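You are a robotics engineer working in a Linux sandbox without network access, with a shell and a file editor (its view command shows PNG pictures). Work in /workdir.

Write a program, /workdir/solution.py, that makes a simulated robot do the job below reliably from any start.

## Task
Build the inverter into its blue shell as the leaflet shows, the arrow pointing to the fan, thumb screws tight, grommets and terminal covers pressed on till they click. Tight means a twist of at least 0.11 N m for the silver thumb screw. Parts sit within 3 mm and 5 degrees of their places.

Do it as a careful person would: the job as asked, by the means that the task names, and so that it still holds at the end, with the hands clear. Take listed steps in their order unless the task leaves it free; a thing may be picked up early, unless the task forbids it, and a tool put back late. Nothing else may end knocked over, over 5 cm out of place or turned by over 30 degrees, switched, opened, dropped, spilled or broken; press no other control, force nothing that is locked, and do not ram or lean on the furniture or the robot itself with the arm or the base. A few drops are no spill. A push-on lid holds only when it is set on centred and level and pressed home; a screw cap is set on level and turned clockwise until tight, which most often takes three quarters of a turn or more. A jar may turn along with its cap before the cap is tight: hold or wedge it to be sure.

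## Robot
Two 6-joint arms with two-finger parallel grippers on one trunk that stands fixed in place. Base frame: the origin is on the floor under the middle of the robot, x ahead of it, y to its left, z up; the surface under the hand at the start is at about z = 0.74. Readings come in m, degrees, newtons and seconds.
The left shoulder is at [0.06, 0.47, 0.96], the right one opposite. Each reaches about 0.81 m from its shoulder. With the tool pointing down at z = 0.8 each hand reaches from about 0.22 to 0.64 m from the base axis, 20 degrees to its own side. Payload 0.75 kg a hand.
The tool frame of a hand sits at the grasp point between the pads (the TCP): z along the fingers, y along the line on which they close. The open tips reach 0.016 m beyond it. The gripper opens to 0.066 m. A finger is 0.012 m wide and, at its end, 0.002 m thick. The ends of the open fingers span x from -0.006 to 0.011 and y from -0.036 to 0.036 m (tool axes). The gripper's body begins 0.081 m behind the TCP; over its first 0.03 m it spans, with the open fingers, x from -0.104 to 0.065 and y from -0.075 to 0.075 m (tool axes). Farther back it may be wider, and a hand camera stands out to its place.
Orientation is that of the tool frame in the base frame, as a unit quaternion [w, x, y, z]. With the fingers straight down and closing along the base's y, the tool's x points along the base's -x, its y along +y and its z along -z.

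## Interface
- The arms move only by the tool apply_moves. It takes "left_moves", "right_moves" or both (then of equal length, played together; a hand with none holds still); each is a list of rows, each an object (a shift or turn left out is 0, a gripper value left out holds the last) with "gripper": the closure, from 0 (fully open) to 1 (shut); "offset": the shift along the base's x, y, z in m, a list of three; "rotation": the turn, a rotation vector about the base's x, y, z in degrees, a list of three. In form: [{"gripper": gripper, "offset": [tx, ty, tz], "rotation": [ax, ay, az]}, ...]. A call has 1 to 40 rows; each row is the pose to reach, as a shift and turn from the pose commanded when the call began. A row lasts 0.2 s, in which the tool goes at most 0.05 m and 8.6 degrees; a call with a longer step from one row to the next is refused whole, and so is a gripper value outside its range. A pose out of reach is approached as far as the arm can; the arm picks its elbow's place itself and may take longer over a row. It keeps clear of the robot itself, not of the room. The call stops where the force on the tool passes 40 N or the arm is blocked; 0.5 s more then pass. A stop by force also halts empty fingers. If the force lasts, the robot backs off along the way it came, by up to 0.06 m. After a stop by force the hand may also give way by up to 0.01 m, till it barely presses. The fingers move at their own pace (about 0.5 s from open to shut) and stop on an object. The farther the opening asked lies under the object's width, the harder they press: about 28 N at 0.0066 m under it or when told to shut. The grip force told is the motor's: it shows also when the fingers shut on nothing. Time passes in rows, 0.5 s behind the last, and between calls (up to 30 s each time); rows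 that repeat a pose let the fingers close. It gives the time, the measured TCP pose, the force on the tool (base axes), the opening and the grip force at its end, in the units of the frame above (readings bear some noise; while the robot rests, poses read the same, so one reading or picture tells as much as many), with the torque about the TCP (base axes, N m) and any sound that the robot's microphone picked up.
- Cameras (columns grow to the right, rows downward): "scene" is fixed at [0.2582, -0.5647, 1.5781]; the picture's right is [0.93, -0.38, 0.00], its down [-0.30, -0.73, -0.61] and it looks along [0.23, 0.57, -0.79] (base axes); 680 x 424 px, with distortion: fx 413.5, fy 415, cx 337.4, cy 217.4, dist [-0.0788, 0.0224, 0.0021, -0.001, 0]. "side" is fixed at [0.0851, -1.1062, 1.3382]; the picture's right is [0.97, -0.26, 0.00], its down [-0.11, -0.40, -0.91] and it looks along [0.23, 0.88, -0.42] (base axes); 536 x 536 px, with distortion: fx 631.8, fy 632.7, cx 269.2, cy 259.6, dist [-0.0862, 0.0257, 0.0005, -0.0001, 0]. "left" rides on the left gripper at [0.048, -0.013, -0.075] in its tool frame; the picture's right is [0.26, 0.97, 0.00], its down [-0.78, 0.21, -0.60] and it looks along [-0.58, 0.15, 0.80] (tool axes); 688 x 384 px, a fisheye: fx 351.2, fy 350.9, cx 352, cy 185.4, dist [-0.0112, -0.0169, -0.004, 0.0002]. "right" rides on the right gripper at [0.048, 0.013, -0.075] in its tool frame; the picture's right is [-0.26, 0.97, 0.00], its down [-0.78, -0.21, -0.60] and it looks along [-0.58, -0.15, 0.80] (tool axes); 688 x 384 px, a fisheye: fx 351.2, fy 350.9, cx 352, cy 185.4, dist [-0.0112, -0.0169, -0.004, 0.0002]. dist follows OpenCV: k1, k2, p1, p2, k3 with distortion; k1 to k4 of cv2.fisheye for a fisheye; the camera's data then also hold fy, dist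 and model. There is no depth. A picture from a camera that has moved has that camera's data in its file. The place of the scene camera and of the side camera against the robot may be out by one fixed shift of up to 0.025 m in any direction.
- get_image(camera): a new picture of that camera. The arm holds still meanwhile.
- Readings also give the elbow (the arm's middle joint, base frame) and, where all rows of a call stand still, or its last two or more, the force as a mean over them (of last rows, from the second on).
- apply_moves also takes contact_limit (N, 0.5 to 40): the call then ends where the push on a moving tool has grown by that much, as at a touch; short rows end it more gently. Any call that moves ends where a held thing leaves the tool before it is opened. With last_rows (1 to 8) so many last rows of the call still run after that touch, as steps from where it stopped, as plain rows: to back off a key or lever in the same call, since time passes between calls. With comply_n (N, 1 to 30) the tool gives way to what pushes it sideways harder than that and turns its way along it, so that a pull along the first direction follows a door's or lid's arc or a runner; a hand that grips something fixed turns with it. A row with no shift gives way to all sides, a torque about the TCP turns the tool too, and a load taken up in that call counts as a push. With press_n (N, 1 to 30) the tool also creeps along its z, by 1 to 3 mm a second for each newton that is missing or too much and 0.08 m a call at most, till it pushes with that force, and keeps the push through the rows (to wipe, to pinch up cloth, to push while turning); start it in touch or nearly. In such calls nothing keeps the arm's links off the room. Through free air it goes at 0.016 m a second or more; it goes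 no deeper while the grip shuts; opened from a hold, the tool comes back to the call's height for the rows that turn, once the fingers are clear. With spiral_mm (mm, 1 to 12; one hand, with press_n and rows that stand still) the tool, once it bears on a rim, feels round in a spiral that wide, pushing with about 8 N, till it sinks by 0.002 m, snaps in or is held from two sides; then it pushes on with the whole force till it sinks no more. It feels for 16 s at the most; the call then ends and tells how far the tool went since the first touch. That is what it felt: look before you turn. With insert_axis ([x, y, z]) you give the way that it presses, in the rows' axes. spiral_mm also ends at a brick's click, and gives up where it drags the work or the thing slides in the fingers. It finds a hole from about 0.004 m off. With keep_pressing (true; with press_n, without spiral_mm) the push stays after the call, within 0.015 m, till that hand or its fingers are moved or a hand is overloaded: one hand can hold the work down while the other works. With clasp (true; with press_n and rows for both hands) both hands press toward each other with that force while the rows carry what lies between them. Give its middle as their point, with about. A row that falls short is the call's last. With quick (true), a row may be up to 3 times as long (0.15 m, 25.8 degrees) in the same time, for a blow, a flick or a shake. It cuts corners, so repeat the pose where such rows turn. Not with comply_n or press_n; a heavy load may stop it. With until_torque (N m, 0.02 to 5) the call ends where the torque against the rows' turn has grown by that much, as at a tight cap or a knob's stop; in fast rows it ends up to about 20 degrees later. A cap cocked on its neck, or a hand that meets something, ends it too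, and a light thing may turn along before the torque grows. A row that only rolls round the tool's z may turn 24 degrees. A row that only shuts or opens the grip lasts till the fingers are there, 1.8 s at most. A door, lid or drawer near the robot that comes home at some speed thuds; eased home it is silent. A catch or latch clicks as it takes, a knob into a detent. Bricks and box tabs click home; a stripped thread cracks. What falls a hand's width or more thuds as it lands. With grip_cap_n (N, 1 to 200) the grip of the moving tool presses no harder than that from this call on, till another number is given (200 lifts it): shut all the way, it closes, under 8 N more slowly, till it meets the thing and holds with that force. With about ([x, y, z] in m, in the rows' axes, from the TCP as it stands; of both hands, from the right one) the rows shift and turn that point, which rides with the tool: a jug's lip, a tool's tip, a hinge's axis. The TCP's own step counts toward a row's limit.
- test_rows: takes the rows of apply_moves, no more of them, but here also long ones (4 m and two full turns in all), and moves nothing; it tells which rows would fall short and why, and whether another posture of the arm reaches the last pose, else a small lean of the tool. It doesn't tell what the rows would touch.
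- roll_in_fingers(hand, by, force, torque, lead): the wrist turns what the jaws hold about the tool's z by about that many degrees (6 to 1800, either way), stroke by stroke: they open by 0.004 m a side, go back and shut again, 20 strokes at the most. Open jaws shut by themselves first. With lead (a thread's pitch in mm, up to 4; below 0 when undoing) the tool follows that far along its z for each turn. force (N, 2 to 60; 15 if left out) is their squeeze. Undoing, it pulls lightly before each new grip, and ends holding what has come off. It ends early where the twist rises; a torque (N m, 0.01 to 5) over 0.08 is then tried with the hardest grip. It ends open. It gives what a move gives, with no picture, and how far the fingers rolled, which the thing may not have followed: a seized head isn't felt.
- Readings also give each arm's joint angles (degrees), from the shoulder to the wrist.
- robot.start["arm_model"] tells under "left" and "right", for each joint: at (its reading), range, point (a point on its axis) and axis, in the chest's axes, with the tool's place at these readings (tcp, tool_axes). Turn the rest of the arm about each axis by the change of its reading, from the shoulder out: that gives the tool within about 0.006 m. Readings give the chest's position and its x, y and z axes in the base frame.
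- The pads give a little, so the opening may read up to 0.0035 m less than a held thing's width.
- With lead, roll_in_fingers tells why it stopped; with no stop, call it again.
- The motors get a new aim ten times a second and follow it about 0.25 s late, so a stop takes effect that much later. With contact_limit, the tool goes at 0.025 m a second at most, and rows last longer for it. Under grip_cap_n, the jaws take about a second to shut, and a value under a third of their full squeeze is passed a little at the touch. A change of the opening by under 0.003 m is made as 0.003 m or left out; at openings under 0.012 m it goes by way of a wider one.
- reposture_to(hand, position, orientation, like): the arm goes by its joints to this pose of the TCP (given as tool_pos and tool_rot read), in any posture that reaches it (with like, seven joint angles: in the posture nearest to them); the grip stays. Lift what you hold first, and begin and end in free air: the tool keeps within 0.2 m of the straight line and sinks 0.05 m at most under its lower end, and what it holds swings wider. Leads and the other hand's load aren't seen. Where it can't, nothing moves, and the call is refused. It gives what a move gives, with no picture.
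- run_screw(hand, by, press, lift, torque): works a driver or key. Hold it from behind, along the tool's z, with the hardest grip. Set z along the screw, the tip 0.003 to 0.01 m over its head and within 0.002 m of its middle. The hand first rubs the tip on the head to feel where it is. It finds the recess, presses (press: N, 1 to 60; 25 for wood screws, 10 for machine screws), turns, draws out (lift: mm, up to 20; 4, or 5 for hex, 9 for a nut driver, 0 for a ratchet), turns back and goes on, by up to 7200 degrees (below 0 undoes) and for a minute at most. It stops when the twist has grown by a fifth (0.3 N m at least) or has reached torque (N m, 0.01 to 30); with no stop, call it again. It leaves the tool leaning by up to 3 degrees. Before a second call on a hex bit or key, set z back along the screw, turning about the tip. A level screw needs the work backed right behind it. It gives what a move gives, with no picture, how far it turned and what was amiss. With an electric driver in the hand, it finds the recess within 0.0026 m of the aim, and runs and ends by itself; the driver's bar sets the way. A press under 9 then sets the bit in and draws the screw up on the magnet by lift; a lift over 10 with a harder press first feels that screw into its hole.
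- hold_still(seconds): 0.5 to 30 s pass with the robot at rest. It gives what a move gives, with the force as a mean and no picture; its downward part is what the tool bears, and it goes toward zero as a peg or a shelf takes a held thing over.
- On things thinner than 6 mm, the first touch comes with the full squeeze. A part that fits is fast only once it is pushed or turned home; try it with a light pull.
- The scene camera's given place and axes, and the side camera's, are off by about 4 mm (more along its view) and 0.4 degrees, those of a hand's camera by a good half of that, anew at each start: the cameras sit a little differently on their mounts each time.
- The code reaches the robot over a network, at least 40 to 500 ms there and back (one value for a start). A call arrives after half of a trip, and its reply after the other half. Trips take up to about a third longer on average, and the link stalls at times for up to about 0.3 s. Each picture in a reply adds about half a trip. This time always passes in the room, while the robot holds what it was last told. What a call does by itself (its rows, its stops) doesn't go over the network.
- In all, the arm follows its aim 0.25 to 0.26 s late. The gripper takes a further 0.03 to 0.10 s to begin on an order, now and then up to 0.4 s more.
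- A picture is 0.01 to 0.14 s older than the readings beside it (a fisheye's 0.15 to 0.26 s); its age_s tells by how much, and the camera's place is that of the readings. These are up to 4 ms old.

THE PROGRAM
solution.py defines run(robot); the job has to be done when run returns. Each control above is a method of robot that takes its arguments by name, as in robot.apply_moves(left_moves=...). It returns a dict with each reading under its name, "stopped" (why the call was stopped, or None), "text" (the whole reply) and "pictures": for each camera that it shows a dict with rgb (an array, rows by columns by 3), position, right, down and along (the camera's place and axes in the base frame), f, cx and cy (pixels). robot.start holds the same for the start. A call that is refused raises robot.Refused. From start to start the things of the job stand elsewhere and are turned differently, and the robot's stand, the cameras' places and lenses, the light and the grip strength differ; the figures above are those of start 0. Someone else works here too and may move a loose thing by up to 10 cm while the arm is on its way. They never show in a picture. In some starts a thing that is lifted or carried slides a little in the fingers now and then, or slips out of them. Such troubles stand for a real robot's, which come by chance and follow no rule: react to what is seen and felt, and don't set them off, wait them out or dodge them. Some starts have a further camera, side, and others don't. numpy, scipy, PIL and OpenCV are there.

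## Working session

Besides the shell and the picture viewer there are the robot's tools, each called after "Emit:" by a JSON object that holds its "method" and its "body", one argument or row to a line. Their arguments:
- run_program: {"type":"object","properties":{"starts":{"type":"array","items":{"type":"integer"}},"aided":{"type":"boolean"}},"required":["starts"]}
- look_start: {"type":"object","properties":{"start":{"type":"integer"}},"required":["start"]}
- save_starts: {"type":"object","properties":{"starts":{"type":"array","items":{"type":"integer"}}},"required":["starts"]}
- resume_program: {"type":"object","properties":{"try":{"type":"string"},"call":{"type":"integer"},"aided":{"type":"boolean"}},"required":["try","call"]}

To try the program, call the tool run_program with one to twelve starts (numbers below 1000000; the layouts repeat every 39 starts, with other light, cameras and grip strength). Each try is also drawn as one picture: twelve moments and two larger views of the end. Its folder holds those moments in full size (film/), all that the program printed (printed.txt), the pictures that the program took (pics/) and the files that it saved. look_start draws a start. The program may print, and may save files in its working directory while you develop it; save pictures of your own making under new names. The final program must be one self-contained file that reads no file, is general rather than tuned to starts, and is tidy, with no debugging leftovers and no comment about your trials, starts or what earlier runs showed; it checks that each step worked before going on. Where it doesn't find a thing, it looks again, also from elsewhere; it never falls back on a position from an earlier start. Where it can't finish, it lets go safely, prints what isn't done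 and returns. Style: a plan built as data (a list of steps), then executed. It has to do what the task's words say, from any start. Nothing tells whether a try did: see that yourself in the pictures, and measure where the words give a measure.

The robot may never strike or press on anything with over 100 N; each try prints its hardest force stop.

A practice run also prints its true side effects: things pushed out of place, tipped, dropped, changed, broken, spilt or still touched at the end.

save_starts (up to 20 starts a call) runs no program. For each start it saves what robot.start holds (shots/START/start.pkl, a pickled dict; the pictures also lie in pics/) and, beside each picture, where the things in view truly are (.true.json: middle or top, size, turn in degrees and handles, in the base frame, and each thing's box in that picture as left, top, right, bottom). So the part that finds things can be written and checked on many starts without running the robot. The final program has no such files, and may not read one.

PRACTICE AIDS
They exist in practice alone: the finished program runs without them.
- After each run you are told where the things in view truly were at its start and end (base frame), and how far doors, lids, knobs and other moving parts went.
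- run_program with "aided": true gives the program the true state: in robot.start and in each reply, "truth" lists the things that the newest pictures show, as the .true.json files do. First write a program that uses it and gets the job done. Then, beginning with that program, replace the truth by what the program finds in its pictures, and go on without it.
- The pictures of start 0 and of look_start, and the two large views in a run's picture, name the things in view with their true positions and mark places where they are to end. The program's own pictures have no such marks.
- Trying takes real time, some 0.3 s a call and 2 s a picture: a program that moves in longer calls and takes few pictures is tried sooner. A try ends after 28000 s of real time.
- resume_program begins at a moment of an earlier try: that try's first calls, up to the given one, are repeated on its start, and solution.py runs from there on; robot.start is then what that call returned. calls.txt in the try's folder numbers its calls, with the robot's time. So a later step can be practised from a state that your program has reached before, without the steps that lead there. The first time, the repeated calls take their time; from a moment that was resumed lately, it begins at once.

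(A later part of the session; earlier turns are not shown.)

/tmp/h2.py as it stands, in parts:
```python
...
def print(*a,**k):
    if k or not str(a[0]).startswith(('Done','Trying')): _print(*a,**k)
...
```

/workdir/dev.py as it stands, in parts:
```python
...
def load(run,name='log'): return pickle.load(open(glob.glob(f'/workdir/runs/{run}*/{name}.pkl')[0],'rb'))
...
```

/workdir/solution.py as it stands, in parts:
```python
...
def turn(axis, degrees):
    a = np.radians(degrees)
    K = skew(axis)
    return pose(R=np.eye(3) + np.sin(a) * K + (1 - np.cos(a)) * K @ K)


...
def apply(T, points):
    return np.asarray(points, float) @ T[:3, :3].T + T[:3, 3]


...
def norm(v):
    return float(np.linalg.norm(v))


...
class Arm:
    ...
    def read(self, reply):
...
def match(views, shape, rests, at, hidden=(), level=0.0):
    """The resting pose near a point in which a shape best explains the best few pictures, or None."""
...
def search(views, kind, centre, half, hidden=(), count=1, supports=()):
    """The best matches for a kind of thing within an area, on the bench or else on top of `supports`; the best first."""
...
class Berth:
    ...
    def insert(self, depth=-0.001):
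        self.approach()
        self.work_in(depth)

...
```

```bash
cd /workdir && cat exp/hook.py && cat dry.py && cat dr.sh mk.sh
```

```text
import pickle,time as _time,traceback,glob,sys
np.set_printoptions(linewidth=200,precision=1,suppress=True)
SIX=np.array([1e3,1e3,1e3,57.3,57.3,57.3])
NOTE=['']; COUNT=[0]; LOG=open('log.txt','w'); CALLS={'n':0,'t':0,'truth':[]}; KEEP=True; CELL=[None]
def say(*a): print(*a,file=LOG); LOG.flush()
def note(*a): NOTE[0]=' '.join(str(x) for x in a); say(f'== t={CALLS["t"]:.0f} c={CALLS["n"]} cpu={_time.process_time():.0f}',NOTE[0])
def short(t): return {'lower shell':'low','upper shell':'up','circuit board':'board','thermal pad':'pad','fan end':'fan','outlet end':'out','grommet':'gro','thumb screw':'scr','red cover':'red','black cover':'blk'}.get(t.name,t.name)+(str(CELL[0].all(t.kind).index(t)) if t.kind.count>1 else '')
def true_near(t):
    key=t.name.split()[-1] if t.kind in(BOARD,PAD,SCREW,RED_COVER,BLACK_COVER) else t.name.split()[0]
    c=[x for x in CALLS['truth'] if key in x['name']]
    if not c: return ''
    x=min(c,key=lambda x:norm(np.array(x['centre'])-t.middle)); return f"true{(np.array(x['centre'])*1e3).round()} y{x['yaw']} t{x['tilt']}"
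def true_off(t):
    key=t.name.split()[-1] if t.kind in(BOARD,PAD,SCREW,RED_COVER,BLACK_COVER) else t.name.split()[0]
    c=[x for x in CALLS['truth'] if key in x['name']]; L=[x for x in CALLS['truth'] if 'lower' in x['name']]
    if not c or not L or t.seat is None: return true_near(t)
    x=min(c,key=lambda x:norm(np.array(x['centre'])-t.middle)); L=L[0]
    d=apply(turn(Z,-L['yaw']),np.subtract(x['centre'],L['centre']))+LOWER.shape.middle-apply(t.seat,t.shape.middle)
    return f"TRUEOFF{d*1e3} y{(x['yaw']-L['yaw']+45)%90-45:.0f} t{x['tilt']}"
def where(t): return f'{short(t)}{(t.middle*1e3).round()} y{heading(t.pose[:3,0]):.0f} t{angle_between(t.pose[:3,2],Z):.0f}' if not t.lost else short(t)+' lost'
class Spy:
    def __init__(s,robot): s.r=robot; s.start=robot.start; s.Refused=robot.Refused
    def __getattr__(s,name):
        def call(**k):
            try: r=getattr(s.r,name)(**k)
            except s.Refused as e: say('   !! REFUSED',name,e); CALLS['n']+=1; raise
            CALLS['n']+=1; CALLS['t']=r.get('time',CALLS['t'])
            if CALLS['t']>LIMIT: raise SystemError('time limit')
            if name=='get_image': CALLS['truth']=r.get('truth',[])
            extra=[l for l in r['text'].split('\n') if l and not l.startswith(('time','left_','right_','left joints','right joints','chest','stops so far','truth'))]
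            if extra and name!='get_image': say('   !!',r.get('time'),' | '.join(extra)[:300])
            return r
        return call
def _overlay(view,items,scale=1.5):
    im=cv2.resize((255*(view.rgb[:,:,::-1]/255.)**.75).astype(np.uint8),None,fx=scale,fy=scale,interpolation=cv2.INTER_CUBIC)
    for shape,T,col in items:
        Tc=inv(view.T)@T; P=apply(Tc,shape.samples[shape.outline(inv(Tc)[:3,3]),:3]); uv=((view.pixels(P[P[:,2]>.01])+.5)*scale).astype(int)
        uv=uv[(uv>=0).all(1)&(uv<im.shape[1::-1]).all(1)]; im[uv[:,1],uv[:,0]]=col
    return im
def around(owner,name):
    def deco(f):
        old=getattr(owner,name) if owner else globals()[name]
        new=lambda *a,**k: f(old,*a,**k)
        setattr(owner,name,new) if owner else globals().__setitem__(name,new)
    return deco
@around(Cell,'observe')
def _(old,self,arm,*a,**k):
    before={t:t.pose for t in self.things}; tool=arm.tool.pose
    v=old(self,arm,*a,**k); COUNT[0]+=1; v.n=COUNT[0]
    def mv(t): return norm((apply(inv(arm.tool.pose)@t.pose,t.shape.middle)-apply(inv(tool)@before[t],t.shape.middle)))*1e3
    say(f' o{COUNT[0]} {arm.side[0]} '+' '.join(f'{short(t)}:{f.cover:.2f}/{mv(t):.1f}' for t,f in v.fits.items())+' | '+' '.join(f'{short(t)}:{f.cover:.2f}({f.seen})' for t,f in v.missed.items() if f.seen>12))
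    pickle.dump(dict(T=v.T,M=arm.camera.T,gap=arm.gap,side=arm.side,things=[(t.name,t.pose) for t in self.things],fits=[self.things.index(t) for t in v.fits],missed=[self.things.index(t) for t in v.missed],note=NOTE[0],time=CALLS['t'],tool=arm.tool.pose,load=arm.load and self.things.index(arm.load),pic=CALLS['pic'],greys=arm.greys,truth=CALLS['truth'],bounds=[([o.corners*1e3 for o in sh.solids],T) for sh,T in self.bounds]),open(f'o{COUNT[0]:03d}.pkl','wb'))
    return v
@around(Arm,'take')
def _(old,self,picture): CALLS['pic']=dict(picture,rgb=cv2.imencode('.png',picture['rgb'],[16,1])[1]); return old(self,picture)
N=[0]; NUD=open('nudges.txt','w'); STE=open('steers.txt','w')
@around(Arm,'settle')
def _(old,self,goal,spot,*a,**k):
    N[0]=0; r=old(self,goal,spot,*a,**k); say(f' s n={N[0]} left={r:.2f}',-twist(inv(self.tool.pose@spot)@goal)*SIX); return r
@around(Arm,'nudge')
def _(old,self,step):
    q=self.q; old(self,step); N[0]+=1; NUD.write(' '.join(f'{x:.3f}' for x in np.r_[N[0],step,self.q-q,self.bias,self.drag])+'\n'); NUD.flush()
@around(Arm,'steer')
def _(old,self,path,gap=None,free=True):
    q=self.q; b=self.bias.copy(); d=self.drag.copy(); old(self,path,gap,free); late=path[-1]-([q]+list(path))[len(path)//2]
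    if free: STE.write(self.side+' '+(short(self.load) if self.load else '-')+' '+' '.join(f'{x:.3f}' for x in np.r_[path[-1],late,self.q-path[-1],b,d])+'\n'); STE.flush()
def _trouble(self,*a):
    Exception.__init__(self,*a); say('   TROUBLE',a,'@',' < '.join(f.name for f in traceback.extract_stack()[-2:-14:-1] if f.name not in('_','<lambda>')))
Trouble.__init__=_trouble
@around(None,'search')
def _(old,views,kind,*a):
    r=old(views,kind,*a); say('  search',kind.name,' '.join(f'{m.score:.2f}/{m.gain*1e6:.0f}@{m.T[0,3]:.3f},{m.T[1,3]:.3f}' for m in r)); return r
@around(None,'inspect')
def _(old,cell,thing,kind,spot,level):
    note('inspect',thing.name,spot*1e3,level); old(cell,thing,kind,spot,level); say('  ->',where(thing),true_near(thing))
@around(None,'oriented')
def _(old,views,thing,T):
    say('  match',thing.name,round(sys._getframe(2).f_locals['found'].score,2)); return old(views,thing,T)
@around(None,'locate_case')
def _(old,cell):
    c=cell.one(LOWER); w=where(c); old(cell); say('  located',w,'->',where(c),true_near(c))
@around(Cell,'measure_in')
def _(old,self,view,things,*a):
    old(self,view,things,*a)
    if sys._getframe(2).f_code.co_name=='inspect': say('  fit',[round(f.cover,2) for f in view.fits.values()],[round(f.cover,2) for f in view.missed.values()])
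@around(None,'close_in')
def _(old,cell,leg):
    a=leg.arm; note('take',where(leg.thing),a.side,'tilt',slant(leg.grasp),'w',leg.grasp.width,'q',a.joints_for(leg.pick@leg.grasp.T)); old(cell,leg)
    say('  shut',f'{a.gap:.1f}',twist(inv(leg.thing.pose@leg.grasp.T@TIPS)@a.tool.pose@TIPS)*SIX,where(leg.thing),true_near(leg.thing))
@around(None,'pick')
def _(old,cell,leg):
    old(cell,leg); say('  inhand',f'{leg.arm.gap:.1f}',twist(leg.grasp.T@leg.thing.T)*SIX)
@around(Berth,'approach')
def _(old,self):
    note('bring',short(self.thing),'to','seat' if self.site.seat is not None else 'bench' if self.host is self.cell.bench else 'strip',(self.host.pose@self.place)[:3,3]*1e3,'q',self.arm.joints_for(self.goal(0))); old(self)
def _state(b,tag): say(f'  {tag}',b.off*SIX,'F',b.arm.force,f'gap {b.arm.gap:.1f}')
@around(Berth,'aim')
def _(old,self):
    p=self.place; old(self); t=self.thing
    say('  aim',twist(inv(p)@self.place)[:2]*1e3,'inhand',twist(self.arm.leg.grasp.T@t.T)*SIX,where(t),true_near(t))
@around(Berth,'enter')
def _(old,self,h): old(self,h); _state(self,f'entered {h}')
@around(Berth,'sink')
def _(old,self,h): r=old(self,h); _state(self,f'sunk {r}'); return r
@around(None,'press')
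def _(old,b,home,point,most,*a):
    arm=b.arm; play=arm.play; row=[]
    def spy(*a,**k):
        try: play(*a,**k)
        finally: row.append(f'{arm.force@b.axis:.0f}/{norm(arm.force):.0f}:{1e3*b.axis@(apply(arm.tool.pose,point)-apply(home,point)):.1f}')
    arm.play=spy
    try: return old(b,home,point,most,*a)
    finally: del arm.play; say('  press',most,' '.join(row),b.clicked)
@around(None,'poke')
def _(old,b): note('poke',short(b.thing)); old(b)
@around(Berth,'seen')
def _(old,self):
    r=old(self); say('  result',short(self.thing),r,self.off*SIX,true_off(self.thing)); return r
@around(None,'wind')
def _(old,arm,angle,*a):
    q5=arm.q[5]; T0=arm.tool.pose; r=old(arm,angle,*a); say(f'  wind {angle:.0f}',r,f'got {abs(arm.q[5]-q5):.0f} gap {arm.gap:.1f} moved',(arm.tool.pose-T0)[:3,3]*1e3); return r
@around(None,'bears_twist')
def _(old,arm): r=old(arm); say('  bears',r); return r
@around(None,'put_back')
def _(old,cell,arm): note('put back',short(arm.load),twist(arm.leg.grasp.T@arm.load.T)*SIX); old(cell,arm)
@around(None,'take_head')
def _(old,b,angle): r=old(b,angle); say('  head',b.off[:3]*1e3,true_off(b.thing)); return r
@around(Berth,'rub')
def _(old,self,*a): h=self.off[2]*1e3; old(self,*a); _state(self,f'rub {a[0]} from {h:.1f}')
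@around(None,'slide')
def _(old,cell,move):
    note('slide to',move.leg.place[:2,3],round(heading(move.leg.place[:3,0])),len(move.sweep)); old(cell,move); say('  slid',where(move.leg.thing),true_near(move.leg.thing))
@around(None,'seek')
def _(old,cell,thing): note('seek',short(thing)); r=old(cell,thing); say('  sought',where(thing),true_near(thing)); return r
# ---- checkpoints
def _names():
    K=[k for k in globals().values() if isinstance(k,Kind)]; return {k.name:k for k in K},[s for st in PLAN for s in st.seats]
def checkpoint(cell):
    K,seats=_names(); F=cell.belief.frames
    if any(a.load for a in cell.arms): return
    d=dict(P=cell.belief.P,bounds=[([o.corners*1e3 for o in sh.solids],T,sh.spacing*1e3) for sh,T in cell.bounds],count=COUNT[0],skip=MINE,n=CALLS['n'],time=CALLS['t'],
      frames=[(f.T,F.index(f.parent) if f.parent else None) for f in F],
      things=[(t.name,next((i for i,r in enumerate([*t.kind.rests,*t.kind.fallen]) if r is t.rest),None),next((i for i,s in enumerate(seats) if s is t.seat),None),t.watched,t.haunts) for t in cell.things],
      arms=[(a.joints.offset,a.q,a.aim,a.aim_known,a.bias,a.drag,a.greys) for a in cell.arms])
    pickle.dump(d,open(f'ck{CALLS["n"]:04d}.pkl','wb')); say('CHECKPOINT',CALLS['n'],CALLS['t'])
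def restore(cell,d):
    K,seats=_names()
    for name,r,s,w,ls in d['things']:
        t=cell.add(K[name]); t.rest=None if r is None else [*t.kind.rests,*t.kind.fallen][r]; t.seat=None if s is None else seats[s]; t.watched=w; t.haunts=ls
    F=cell.belief.frames
    for f,(T,p) in zip(F,d['frames']): f.T=T; f.parent=None if p is None else F[p]
    for a,x in zip(cell.arms,d['arms']): a.joints.offset,a.joints.q,a.aim,a.aim_known,a.bias,a.drag,a.greys=x
    up=cell.one(UPPER)
    if up.seat is not None: up.T=up.seat@shift(x=twist(inv(up.seat)@up.T)[0]); up.watched=False; cell.one(LOWER).shape=joined([cell.one(LOWER),up])
    cell.belief.P=d['P']; cell.bounds=[(Shape([Solid(o,'any') for o in sh],sp),T) for sh,T,sp in d['bounds']]; COUNT[0]=d['count']; CALLS['n']=d['n']
@around(None,'stand_case')
def _(old,cell,*a): checkpoint(cell); note('plan'); old(cell,*a)
@around(None,'fetch')
def _(old,cell,step): checkpoint(cell); return old(cell,step)
RESUME=[None]
@around(None,'calibrate')
def _(old,cell):
    CELL[0]=cell
    if not RESUME[0]: old(cell)
@around(None,'survey')
def _(old,cell):
    if RESUME[0]: return restore(cell,RESUME[0])
    old(cell); note('surveyed',' '.join(where(t) for t in cell.things))
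SKIP=eval(open('/workdir/exp/skip.txt').read())
@around(None,'carry_out')
def _(old,cell,stances,steps):
    name=steps[0].kind.name
    if name in MINE: return
    if name+'/2' in MINE: steps[0].seats=steps[0].seats[1:3]; steps[0].__dict__.pop('fitting',None)
    TROUBLES[0]=0
    try: old(cell,stances,steps)
    except (Trouble,Enough,cell.robot.Refused) as e: print('FAILED',name,e); say('FAILED',name,e); TROUBLES[0]=-9; clear_away(cell)
    say('STEP',name,f'{CALLS["t"]:.0f}')
class Enough(Exception): pass
TROUBLES=[0]
@around(None,'clear_away')
def _(old,cell):
    TROUBLES[0]+=1
    if TROUBLES[0]>5 and sys._getframe(2).f_code.co_name=='carry_out': raise Enough('enough')
    old(cell)
_print=print
def print(*a,**k):
    if k or not str(a[0]).startswith(('Done','Trying')): _print(*a,**k)
MINE=[]; LIMIT=4600
@around(None,'run')
def _(old,robot):
    if robot.start['time']>0:
        for f in sorted(glob.glob('/workdir/runs/*/ck*.pkl'))[::-1]:
            d=pickle.load(open(f,'rb'))
            if all(np.abs(np.delete(robot.start[s+'_joint angles'],2)-x[1]).max()<.6 for s,x in zip(('left','right'),d['arms'])) and abs(d['time']-robot.start['time'])<3: RESUME[0]=d; say('resumed',f); break
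        else: print('no checkpoint',robot.start['time']); return
        robot.start['pictures']=pickle.load(open('/workdir/shots/0/start.pkl','rb'))['pictures']
    else:
        for s,names in SKIP.items():
            if norm(np.subtract(pickle.load(open(f'/workdir/shots/{s}/start.pkl','rb'))['left_tool_pos'],robot.start['left_tool_pos']))<1e-3: MINE.extend(names)
    if RESUME[0]: MINE.extend(RESUME[0].get('skip',[]))
    try:
        old(Spy(robot)); CALLS['truth']=robot.get_image(camera='scene').get('truth',[])
        for t in CELL[0].things:
            if t.seat is not None: say('FINAL',short(t),true_off(t))
    except Exception: say(traceback.format_exc()); print(traceback.format_exc()[-300:])
    import resource; note('end rss',resource.getrusage(0).ru_maxrss//1024)
@around(None,'find_bore')
def _(old,view,hole,expected):
    r=old(view,hole,expected); e=apply(inv(hole),view.T[:3,3]); say('  bore',r[:2]*1e3,'expected',apply(inv(hole),expected)[:2]*1e3,f'a{angle_between(e,Z):.0f} d{norm(e)*1e3:.0f}'); return r
@around(Berth,'touch_down')
def _(old,self):
    T=self.thing.T; old(self); say('  touch',twist(inv(T)@self.thing.T)[:3]*1e3,where(self.thing),true_near(self.thing))
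from lay import *
import copy
rng=np.random.default_rng(0)
def make(s):
    class R: start=start_of(s)
    cell=Cell(R); L,(dx,dy)=layout(s)
    for k,T in L:
        t=cell.add(k); rest=k.rests[0]
        if k is SCREW: T=T@turn(Z,90) if abs(T[2,0])>.5 else T
        if k is GROMMET and s==17 and T[2,3]<.752: T=flat(T[0,3],T[1,3],30)@k.rests[1].T; rest=k.rests[1]
        t.lie(T,rest,1,1)
    cell.bounds=[(Shape([box(*sd,(-1,0),'any') for sd in (((0,(.235+dx)*1e3),(-900,900)),((0,1000),(-900,(dy-.49)*1e3)),((0,1000),((dy+.53)*1e3,900)))],20.),shift(z=TABLE)),(leaflet(),flat(.70+dx,dy,0))]
    while min(Floor(cell.bounds[1:]).clearance(t.shape,t.pose[None])[0] for t in cell.things)<.02: cell.bounds[1]=(cell.bounds[1][0],shift(x=.01)@cell.bounds[1][1])
    f=Floor(cell.scenery()+cell.bounds); r=np.random.default_rng(s)
    P=np.array([flat(.42+dx+.08*a,-.1+dy+.08*b)@RED_COVER.rests[0].T for a,b in r.normal(size=(200,2))]); T=P[np.flatnonzero(f.clearance(RED_COVER.shape,P)>.015)[0]]
    cell.add(RED_COVER).lie(T,RED_COVER.rests[0],1,1)
    return cell
LOG=[]; PICS=[]
def snap(cell,txt): PICS.append(draw([(t.shape,t.pose) for t in cell.things]+cell.bounds[1:],txt,280))
def eff(leg,T): return float(reach_costs(CELL,[leg.grasp],T[None])[0,CELL.arms.index(leg.arm),0])
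def shift_part(cell,leg):
    LOG.append(f"[{leg.thing.name.split()[-1][:3]}{leg.arm.side[0].upper()}{'' if leg.grasp.width else '*'}>{'strip' if leg.site.host is not cell.bench else '%.2f,%.2f'%tuple(leg.place[:2,3])}{'/%.0f'%heading(leg.place[:3,0]) if leg.thing.kind is LOWER else ''} {eff(leg,leg.pick):.1f},{eff(leg,leg.place):.1f}]")
    leg.thing.lie(leg.place,leg.site.rest,1,1)
    if leg.thing.kind is LOWER: snap(cell,'lift')
def slide(cell,move):
    leg=move.leg
    LOG.append(f"<drag{leg.arm.side[0].upper()} {leg.place[0,3]:.2f},{leg.place[1,3]:.2f}/{heading(leg.place[:3,0]):.0f} {eff(leg,leg.pick):.1f},{eff(leg,leg.place):.1f}>"); leg.thing.lie(leg.place,leg.site.rest,1,1); snap(cell,'drag')
def pick(cell,leg): pass
import dev; dev.shift_part,dev.slide,dev.pick=shift_part,slide,pick
def dry(s):
    global CELL
    t0=time.time(); CELL=cell=make(s); LOG.clear(); PICS.clear(); snap(cell,str(s)); st=Stances(cell); steps=list(PLAN); worst=0
    try:
        while steps:
            step=steps[0]
            stand_case(cell,st,steps)
            try: leg=fetch(cell,step)
            except NoWay:
                LOG.append('NOWAY'); st.barred.append((step,cell.one(LOWER).pose))
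                if len(st.barred)>4: raise
                continue
            T=leg.site.host.pose@leg.place
            a,b=eff(leg,leg.pick),eff(leg,T); worst=max(worst,a,b)
            LOG.append(f"{step.kind.name[:3] if not step.kind is SCREW else 'scr'}{leg.arm.side[0].upper()}{slant(leg.grasp) or ''}"+(f":{a:.1f},{b:.1f}" if max(a,b)>1 else ''))
            th=leg.thing; th.put(leg.site.host,leg.place,doubt(1,1)); th.rest=None
            th.seat=leg.site.seat
            if not free_seats(cell,step): steps.pop(0)
    except Trouble as e:
        LOG.append('TROUBLE '+str(e)); snap(cell,str(e)); cv2.imwrite(f'v/fail{s}.png',PICS[-1])
        parts=loose(cell,step.kind); case=cell.one(LOWER); r=Relay(cell,parts,[Site(case.pose@q,np.inf,case,step.entry,None) for q in free_seats(cell,step)],step.slants)
        c0=np.minimum.reduceat(r.cost.min(axis=2),r.first); [r.vet(a,b) for a,b in np.argwhere(np.isfinite(r.cost).any(axis=1))]; c1=np.minimum.reduceat(r.cost.min(axis=2),r.first)
        LOG.append('\n   '+' | '.join(f'{x.T[0,3]:.3f},{x.T[1,3]:.3f} ax{heading(x.T[:3,2]):.0f} {a.round(1)}{b.round(1)}' for x,a,b in zip(r.sites,c0,c1))+f' held {Relay(cell,parts,resting_sites(cell,parts)).holds(True).min(axis=1)}')
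    import resource; print(s,resource.getrusage(0).ru_maxrss//1024,f'N={len(st.poses)} {time.time()-t0:.0f}s worst={worst:.1f}',' '.join(LOG),flush=True)
    snap(cell,'end'); P=PICS[:11]+PICS[11:][-1:]; P+=[P[0]*0]*(-len(P)%4); cv2.imwrite(f'v/dry{s}.png',np.vstack([np.hstack(P[i:i+4]) for i in range(0,len(P),4)]))
if __name__=='__main__':
    for s in sys.argv[1:]: dry(int(s))
#!/bin/bash
# dr.sh starts...
cd /workdir; echo "$@" | tr ' ' '\n' | xargs -P2 -n3 python dry.py > v/a.txt 2>&1
sed -E 's/ [0-9]\.[0-9],[0-9]\.[0-9]([]>])/\1/g; s/\[scr.>strip\] scr/S/g; s/>0\.[0-9]+,-?0\.[0-9]+//g; s/N=[0-9]+ //; s/there is no way to bring//' v/a.txt | cut -c1-330
#!/bin/bash
# mk.sh starts...
cd /workdir; cp solution.py /tmp/sol_mock.py
echo "$@" | tr ' ' '\n' | xargs -P2 -I{} bash -c 'export MD=/tmp/mock{}; rm -rf $MD; r=$(timeout 600 python mock.py {} ${RATE:-0} 2>&1 | tail -3 | tr "\n" " "); echo "$r $(grep -E "TROUBLE|Error" $MD/log.txt | cut -c12-75 | sort | uniq -c | tr -s " \n" " ")"; rm -f $MD/*.pkl'
```

```bash
cd /workdir && cat /tmp/padt.py; python /tmp/padt.py 044 2>&1 | cut -c1-260 | head -60; grep -h -A8 "take fan" runs/04[0-4]*/log.txt | grep -E "take fan|shut|TROUBLE" | cut -c1-170 | sed -E 's/== t=[0-9]+ c=[0-9]+ cpu=[0-9]+//' | paste - - | awk '{for(i=1;i<=NF;i++) if($i=="tilt") t=$(i+1); else if($i=="shut") s=$(i+1); printf "%s:%s ", t, s}'; python --version
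```

```text
import pickle,glob,sys,re
import numpy as np
sys.path.insert(0,'/workdir')
from solution import *
for D in sorted(glob.glob('runs/04[04]_*')):
    L=open(D+'/log.txt').read()
    if 'FINAL pad' not in L: continue
    last=None; out=[]; started=False
    for f in sorted(glob.glob(D+'/o*.pkl')):
        d=pickle.load(open(f,'rb')); tr={t['name']:t for t in d['truth']}
        started|='bring pad to seat' in d['note']
        p,l=tr.get('pink thermal pad'),tr.get('blue lower shell')
        if not(started and p and l): continue
        o=(apply(turn(Z,-l['yaw']),np.subtract(p['centre'],l['centre']))*1e3)[:2]-(-22,29.8)
        if 'pad' in d['note']: continue
        if last is None or norm(o-last)>2.5: out.append(f"o{f[-7:-4]}({prev if last is not None else ''}) {d['note'][:14]} {o.round().astype(int)} t{p['tilt']}"); last=o
        prev=f[-7:-4]+' '+d['note'][:14]
    print(D[5:],' | '.join(out))
040_start12 o171() take fan[ 472. [-2 -1] t0 | o181(180 take low[374. ) take low[374.  [ 7 -3] t0 | o184(183 take low[374. ) seek low [ 8 -8] t0 | o239(238 bring up to se) bring up to se [  7 -11] t0
040_start14 o158() take fan[ 514. [0 0] t180 | o168(167 take low[421. ) take low[421.  [ 7 -5] t180 | o188(187 bring up to se) bring up to se [ 5 -6] t180
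040_start21 o153() take fan[468.  [ 0 -1] t0 | o179(178 take low[441. ) take low[441.  [  0 -10] t0 | o180(179 take low[441. ) take low[441.  [ -3 -16] t24
040_start25 o128() take fan[ 569. [0 1] t0 | o148(147 take low[510. ) take low[510.  [-2 -1] t0 | o291(290 take low[516. ) take low[516.  [ 0 -3] t0
040_start33 o141() take fan[ 466. [0 1] t0
040_start37 o158() take fan[572.  [2 1] t177 | o183(182 take low[515. ) take low[515.  [ 3 -4] t177 | o190(189 take low[468. ) take low[468.  [  2 -10] t180 | o285(284 take low[487. ) take low[487.  [  2 -15] t154 | o310(309 take low[471. ) take low[471.  [  0
040_start7 o145() take fan[ 465. [ 0 -1] t180 | o164(163 bring out to s) bring out to s [ 1 -4] t180
044_start49 o200() take fan[ 618. [0 1] t0 | o219(218 take low[551. ) take low[551.  [-5 -5] t0 | o221(220 take low[551. ) take low[551.  [ -7 -16] t24
044_start56 o242() take low[551.  [0 2] t0 | o259(258 take low[560. ) take low[560.  [2 0] t0 | o366(365 bring scr3 to ) bring scr3 to  [-1 -1] t0
044_start60 o132() take fan[ 462. [2 0] t0 | o152(151 take low[451. ) take low[451.  [ 2 -8] t0 | o154(153 take low[451. ) take low[451.  [ -2 -15] t24
044_start66 o153() take fan[ 469. [-2 -1] t0
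044_start70 o226() take fan[ 519. [-1  0] t0
044_start73 o221() take fan[ 573. [0 0] t0 | o231(230 take low[504. ) take low[504.  [-3 -3] t0 | o233(232 take low[504. ) take low[504.  [-1 -6] t0 | o236(235 take low[514. ) take low[514.  [-3 -9] t0 | o237(236 take low[514. ) take low[514.  [ -1 -15] t24
044_start75 o152() take fan[516.  [1 1] t0 | o177(176 take low[477. ) take low[477.  [-5 -9] t0 | o282(281 take low[425. ) take low[425.  [ -3 -11] t0
044_start76 o129() take fan[571.  [0 1] t180 | o146(145 take low[520. ) take low[520.  [ -1 -10] t180 | o147(146 take low[520. ) take low[520.  [  1 -15] t156 | o149(148 take low[520. ) take low[520.  [ -2 -17] t156
0:15.1 0:15.1 -20:15.1 40:16.0 -40:15.0 10:15.2 -30:15.0 -40:15.3 0:15.0 40:on -40:on 40:15.6 -40:15.2 -30:15.2 20:15.1 0:15.2 30:15.2 0:15.1 -40:15.2 -30:15.1 40:15.1 -40:15.8 -40:15.2 Python 3.13.15
```

```bash
cd /workdir && cat > /tmp/padd.py <<'E'
import pickle,glob,sys,re
import numpy as np
sys.path.insert(0,'/workdir')
from solution import *
for D in sorted(sum((glob.glob(f'runs/{r}_*') for r in sys.argv[1:]),[])):
    L=open(D+'/log.txt').read().split('\n'); out=[]; o=0; scr=0; last=''; placed=False
    def pad(n):
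        try: d=pickle.load(open(f'{D}/o{n:03d}.pkl','rb'))
        except: return None
        tr={t['name']:t for t in d['truth']}; p,l=tr.get('pink thermal pad'),tr.get('blue lower shell')
        return None if not(p and l) else (apply(turn(Z,-l['yaw']),np.subtract(p['centre'],l['centre']))*1e3)[:2]-(-22,29.8), l and (np.array(l['centre'][:2])*1e3,l['yaw'])
    for l in L:
        if m:=re.match(r' o(\d+) ',l): o=int(m[1])
        if l.startswith('STEP'): last=l.split()[1]; placed|=last=='thermal'
        if 'bears True' in l: scr+=1
        if 'slide to' in l: a=o
        if 'take low' in l: tilt=re.search(r'(left|right) tilt (-?\d+)',l).groups()
        if l.startswith('  slid') and placed:
            A=next((p for n in range(a+1,a-9,-1) if (p:=pad(n)) and p[0] is not None),None); B=next((p for n in range(o,o+9) if (p:=pad(n)) and p[0] is not None),None)
            if A and B: out.append(f'{last[:3]}{scr if scr else ""} {tilt[0][0]}{tilt[1]} d{norm(A[1][0]-B[1][0]):.0f}/{(B[1][1]-A[1][1]+180)%360-180:.0f}: {A[0].round().astype(int)}>{B[0].round().astype(int)}')
    if out: print(D[5:],' | '.join(out))
E
python /tmp/padd.py 040 044
```

```text
040_start14 fan r22 d36/13: [0 0]>[ 6 -5] | fan r0 d12/10: [ 6 -5]>[ 5 -5]
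040_start21 fan l0 d72/-72: [ 0 -2]>[ -3 -15] | thu4 l0 d55/85: [ -3 -17]>[ -3 -17] | thu4 l0 d42/13: [ -3 -17]>[ -4 -17] | thu4 l0 d57/1: [ -4 -17]>[ -3 -16] | thu4 l0 d1/0: [ -3 -16]>[ -3 -16] | thu4 l0 d0/0: [ -3 -16]>[ -3 -16] | thu4 l0 d0/0: [ -3 -16]>[ -2 -16] | thu4 l0 d1/0: [ -2 -16]>[ -3 -16] | thu4 l0 d0/0: [ -3 -16]>[ -3 -16] | thu4 l0 d0/0: [ -3 -16]>[ -3 -16] | thu4 l0 d0/0: [ -3 -16]>[ -3 -16] | thu4 l0 d0/0: [ -3 -16]>[ -3 -16] | thu4 l0 d0/0: [ -3 -16]>[ -3 -16] | thu4 l0 d0/0: [ -3 -16]>[ -3 -16] | thu4 l0 d8/0: [ -3 -16]>[ -3 -16]
040_start25 fan l0 d98/-93: [0 0]>[-2 -1] | upp3 l0 d145/124: [ 0 -3]>[-1 -2]
040_start29 fan l-22 d99/-71: [-28 309]>[-275  123] | fan l0 d110/169: [-282  105]>[ 237 -119] | fan l0 d36/-15: [ 237 -119]>[247 -24] | fan l0 d25/-14: [247 -24]>[250  53] | fan l0 d0/0: [250  53]>[250  53] | fan l0 d0/0: [250  53]>[250  53] | fan l0 d0/0: [250  53]>[250  53] | fan l0 d0/0: [250  53]>[250  53] | fan l0 d0/0: [250  53]>[250  53] | fan l0 d0/0: [250  53]>[250  53] | fan l0 d0/0: [250  53]>[250  53] | fan l0 d0/0: [250  53]>[250  53] | fan l0 d0/0: [250  53]>[250  53] | fan l0 d0/0: [250  53]>[250  53] | fan l0 d0/0: [250  53]>[250  53] | fan l0 d0/0: [250  53]>[250  53] | fan l0 d1/0: [250  53]>[250  54] | fan l0 d1/0: [250  54]>[250  53] | fan l0 d0/0: [250  53]>[250  53] | fan l0 d0/0: [250  53]>[250  53] | fan l0 d0/0: [250  53]>[250  53] | fan l0 d0/0: [250  53]>[250  53] | fan l0 d0/0: [250  53]>[250  53] | fan l0 d9/-17: [250  53]>[211 123] | fan l0 d0/1: [211 123]>[213 120] | fan l0 d1/0: [213 120]>[213 119] | fan l0 d1/0: [213 119]>[214 118] | fan l0 d1/0: [214 118]>[213 117] | fan l0 d0/0: [213 117]>[213 117] | fan l0 d0/0: [213 117]>[213 117] | fan l0 d0/0: [213 117]>[213 117] | fan l0 d1/1: [213 117]>[216 113] | fan l0 d1/0: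 [216 113]>[216 111] | fan l0 d0/0: [216 111]>[216 111] | fan l0 d0/0: [216 111]>[216 111] | fan l0 d0/0: [216 111]>[216 111] | fan l0 d0/0: [216 111]>[216 111] | fan l0 d1/0: [216 111]>[216 110] | fan l0 d0/0: [216 110]>[216 110] | fan l0 d1/1: [216 110]>[219 106] | fan l0 d0/0: [219 106]>[219 106] | fan l0 d0/0: [219 106]>[219 106] | fan l0 d0/0: [219 106]>[219 106]
040_start3 fan l-22 d102/14: [-2 -1]>[ 3 -7] | fan l-22 d18/1: [ 3 -7]>[ 2 -7]
040_start33 upp3 l0 d99/70: [0 1]>[1 0] | thu4 l0 d58/-14: [0 0]>[1 0] | thu4 l0 d62/1: [1 0]>[0 0] | thu4 r0 d22/-13: [0 0]>[0 1] | thu4 r0 d0/-1: [0 1]>[-1  0] | thu4 r0 d0/1: [-1  0]>[0 1] | thu4 r0 d0/0: [0 1]>[0 0] | thu4 r0 d1/0: [0 0]>[0 1] | thu4 r0 d0/0: [0 1]>[0 1] | thu4 r0 d0/0: [0 1]>[0 1] | thu4 r0 d1/0: [0 1]>[-1 -1] | thu4 r0 d2/-1: [-1 -1]>[-1  0] | thu4 r0 d1/0: [-1  0]>[-1 -1] | thu4 r0 d1/0: [-1 -1]>[ 0 -1] | thu4 r0 d0/0: [ 0 -1]>[0 0] | thu4 r0 d1/1: [0 0]>[1 1] | thu4 r0 d0/0: [1 1]>[1 1] | thu4 r0 d0/0: [1 1]>[0 0] | thu4 r0 d1/0: [0 0]>[0 1] | thu4 r0 d0/0: [0 1]>[0 1] | thu4 r0 d1/1: [0 1]>[1 0] | thu4 r0 d5/-3: [1 0]>[ 0 -1] | thu4 r0 d0/0: [ 0 -1]>[ 0 -1] | thu4 l22 d55/-2: [ 0 -1]>[ 0 -1] | thu4 l0 d0/0: [ 0 -1]>[1 0] | thu4 l0 d11/-1: [1 0]>[ 0 -1] | thu4 l0 d19/30: [ 0 -1]>[ 0 -1] | thu4 l0 d1/0: [ 0 -1]>[1 0] | thu4 l0 d0/0: [1 0]>[1 0] | thu4 l0 d0/0: [1 0]>[1 0] | thu4 l0 d0/0: [1 0]>[1 0] | thu4 l0 d1/0: [1 0]>[0 1] | thu4 l0 d0/0: [0 1]>[0 1] | thu4 l0 d1/0: [0 1]>[ 0 -1] | thu4 l0 d0/0: [ 0 -1]>[ 0 -1] | thu4 l0 d0/0: [ 0 -1]>[ 0 -1] | thu4 l0 d1/0: [ 0 -1]>[0 1] | red4 l0 d57/-1: [0 1]>[0 0] | red4 l0 d3/1: [0 0]>[0 1] | red4 l0 d41/16: [0 1]>[1 1] | red4 l0 d54/1: [1 1]>[0 0] | red4 l0 d0/0: [0 0]>[0 0] | red4 l0 d4/0: [0 0]>[1 1] | red4 l0 d4/0: [1 1]>[0 0] | red4 l0 d22/-30: [0 0]>[1 1] |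 red4 l0 d58/1: [1 1]>[0 0] | red4 l0 d0/0: [0 0]>[0 0] | red4 l0 d0/0: [0 0]>[0 0] | red4 l0 d1/0: [0 0]>[0 0] | red4 l0 d0/0: [0 0]>[0 0] | red4 l0 d0/0: [0 0]>[ 0 -1] | red4 l0 d0/0: [ 0 -1]>[ 0 -1] | red4 l0 d1/0: [ 0 -1]>[0 0]
040_start37 fan l0 d53/-92: [2 1]>[ 2 -5] | fan l0 d7/10: [ 2 -5]>[  2 -10] | fan l0 d3/-1: [  2 -10]>[ 3 -9] | fan l0 d1/0: [ 3 -9]>[ 2 -9] | fan l0 d0/0: [ 2 -9]>[ 2 -9] | fan l0 d0/0: [ 2 -9]>[ 2 -9] | fan l0 d0/0: [ 2 -9]>[  2 -10] | fan l0 d4/1: [  2 -10]>[  1 -10] | fan l0 d0/1: [  1 -10]>[  2 -10] | fan l0 d8/5: [  2 -10]>[ 2 -9] | fan l0 d0/0: [ 2 -9]>[ 2 -9] | fan l0 d1/0: [ 2 -9]>[  2 -10] | fan l0 d0/0: [  2 -10]>[ 2 -9] | fan l0 d1/0: [ 2 -9]>[  2 -10] | fan l0 d1/0: [  2 -10]>[  2 -10] | fan l0 d1/0: [  2 -10]>[  2 -10] | fan l0 d0/0: [  2 -10]>[ 2 -9] | fan l0 d10/1: [ 2 -9]>[  2 -10] | fan l0 d0/0: [  2 -10]>[  2 -10] | fan l0 d1/0: [  2 -10]>[  1 -11] | fan l0 d10/1: [  1 -11]>[ 2 -9] | out l22 d13/-5: [  1 -15]>[  1 -15] | out l0 d4/0: [  1 -15]>[  0 -16] | out l0 d4/-1: [  0 -16]>[  1 -15] | out l0 d3/0: [  1 -15]>[  1 -16] | out l0 d2/0: [  1 -16]>[  1 -16] | out l0 d1/0: [  1 -16]>[  1 -16] | out l0 d3/0: [  1 -16]>[  1 -15] | out l0 d4/-1: [  1 -15]>[  2 -16] | out l0 d4/2: [  2 -16]>[  0 -15] | out l0 d6/-1: [  0 -15]>[  1 -16] | out l0 d2/1: [  1 -16]>[  0 -15] | out l0 d10/-5: [  0 -15]>[  0 -16]
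040_start7 fan l0 d40/11: [0 0]>[ 0 -3]
044_start49 fan l22 d59/-16: [ -7 -16]>[ -7 -15] | out r-22 d1/-1: [ -7 -15]>[ -6 -16] | out r-22 d1/0: [ -6 -16]>[ -7 -16] | upp2 l-42 d174/94: [ -7 -16]>[ -5 -16]
044_start56 the l-22 d100/-31: [0 2]>[-1  2] | fan l-22 d75/-59: [0 2]>[2 0] | upp3 l-42 d70/81: [ 0 -1]>[ 0 -2] | upp3 l42 d36/11: [ 0 -2]>[ 0 -1] | red3 l42 d21/3: [ 0 -1]>[0 0]
044_start60 fan l0 d3/-112: [3 1]>[ -3 -16] | upp3 l0 d48/-109: [ -1 -16]>[ -1 -15]
044_start62 upp3 r0 d24/12: [ 309 -131]>[ 274 -211]
044_start66 fan r0 d70/15: [-2  0]>[-2 -1]
044_start68 fan l-22 d30/60: [-2  0]>[-2  1] | fan l-22 d45/113: [-2  1]>[0 0] | fan l0 d6/-8: [0 0]>[0 0] | upp2 l0 d72/150: [0 0]>[ 0 -1]
044_start70 fan l-22 d94/37: [-1  0]>[0 0] | out l-22 d16/-26: [0 0]>[ 0 -1] | upp3 r0 d13/13: [0 0]>[ 0 -1]
044_start73 fan l-22 d27/-36: [-1 -6]>[ -2 -15] | fan l-22 d44/-10: [ -2 -15]>[ -3 -15] | upp3 l-22 d139/122: [ -2 -16]>[ -1 -16] | red4 l22 d1/0: [ -1 -16]>[ -2 -16] | red4 l22 d1/0: [ -2 -16]>[ -1 -16]
044_start75 fan l0 d45/-75: [0 2]>[ -5 -10] | upp3 l0 d124/117: [ -5 -10]>[ -4 -10] | thu4 l0 d50/3: [ -5 -10]>[ -5 -10]
044_start76 fan l-22 d55/-71: [0 2]>[ -1 -15] | fan l0 d20/-1: [ -1 -15]>[ -1 -16] | out l0 d0/-1: [ -2 -16]>[ -2 -17] | out l0 d1/0: [ -2 -17]>[ -2 -16] | out l-22 d11/-180: [ -2 -16]>[ -2 -16] | out l0 d13/-1: [ -2 -16]>[ -2 -16] | out l0 d0/0: [ -2 -16]>[ -2 -16] | out l0 d141/-16: [ -2 -16]>[ -2 -16]
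```

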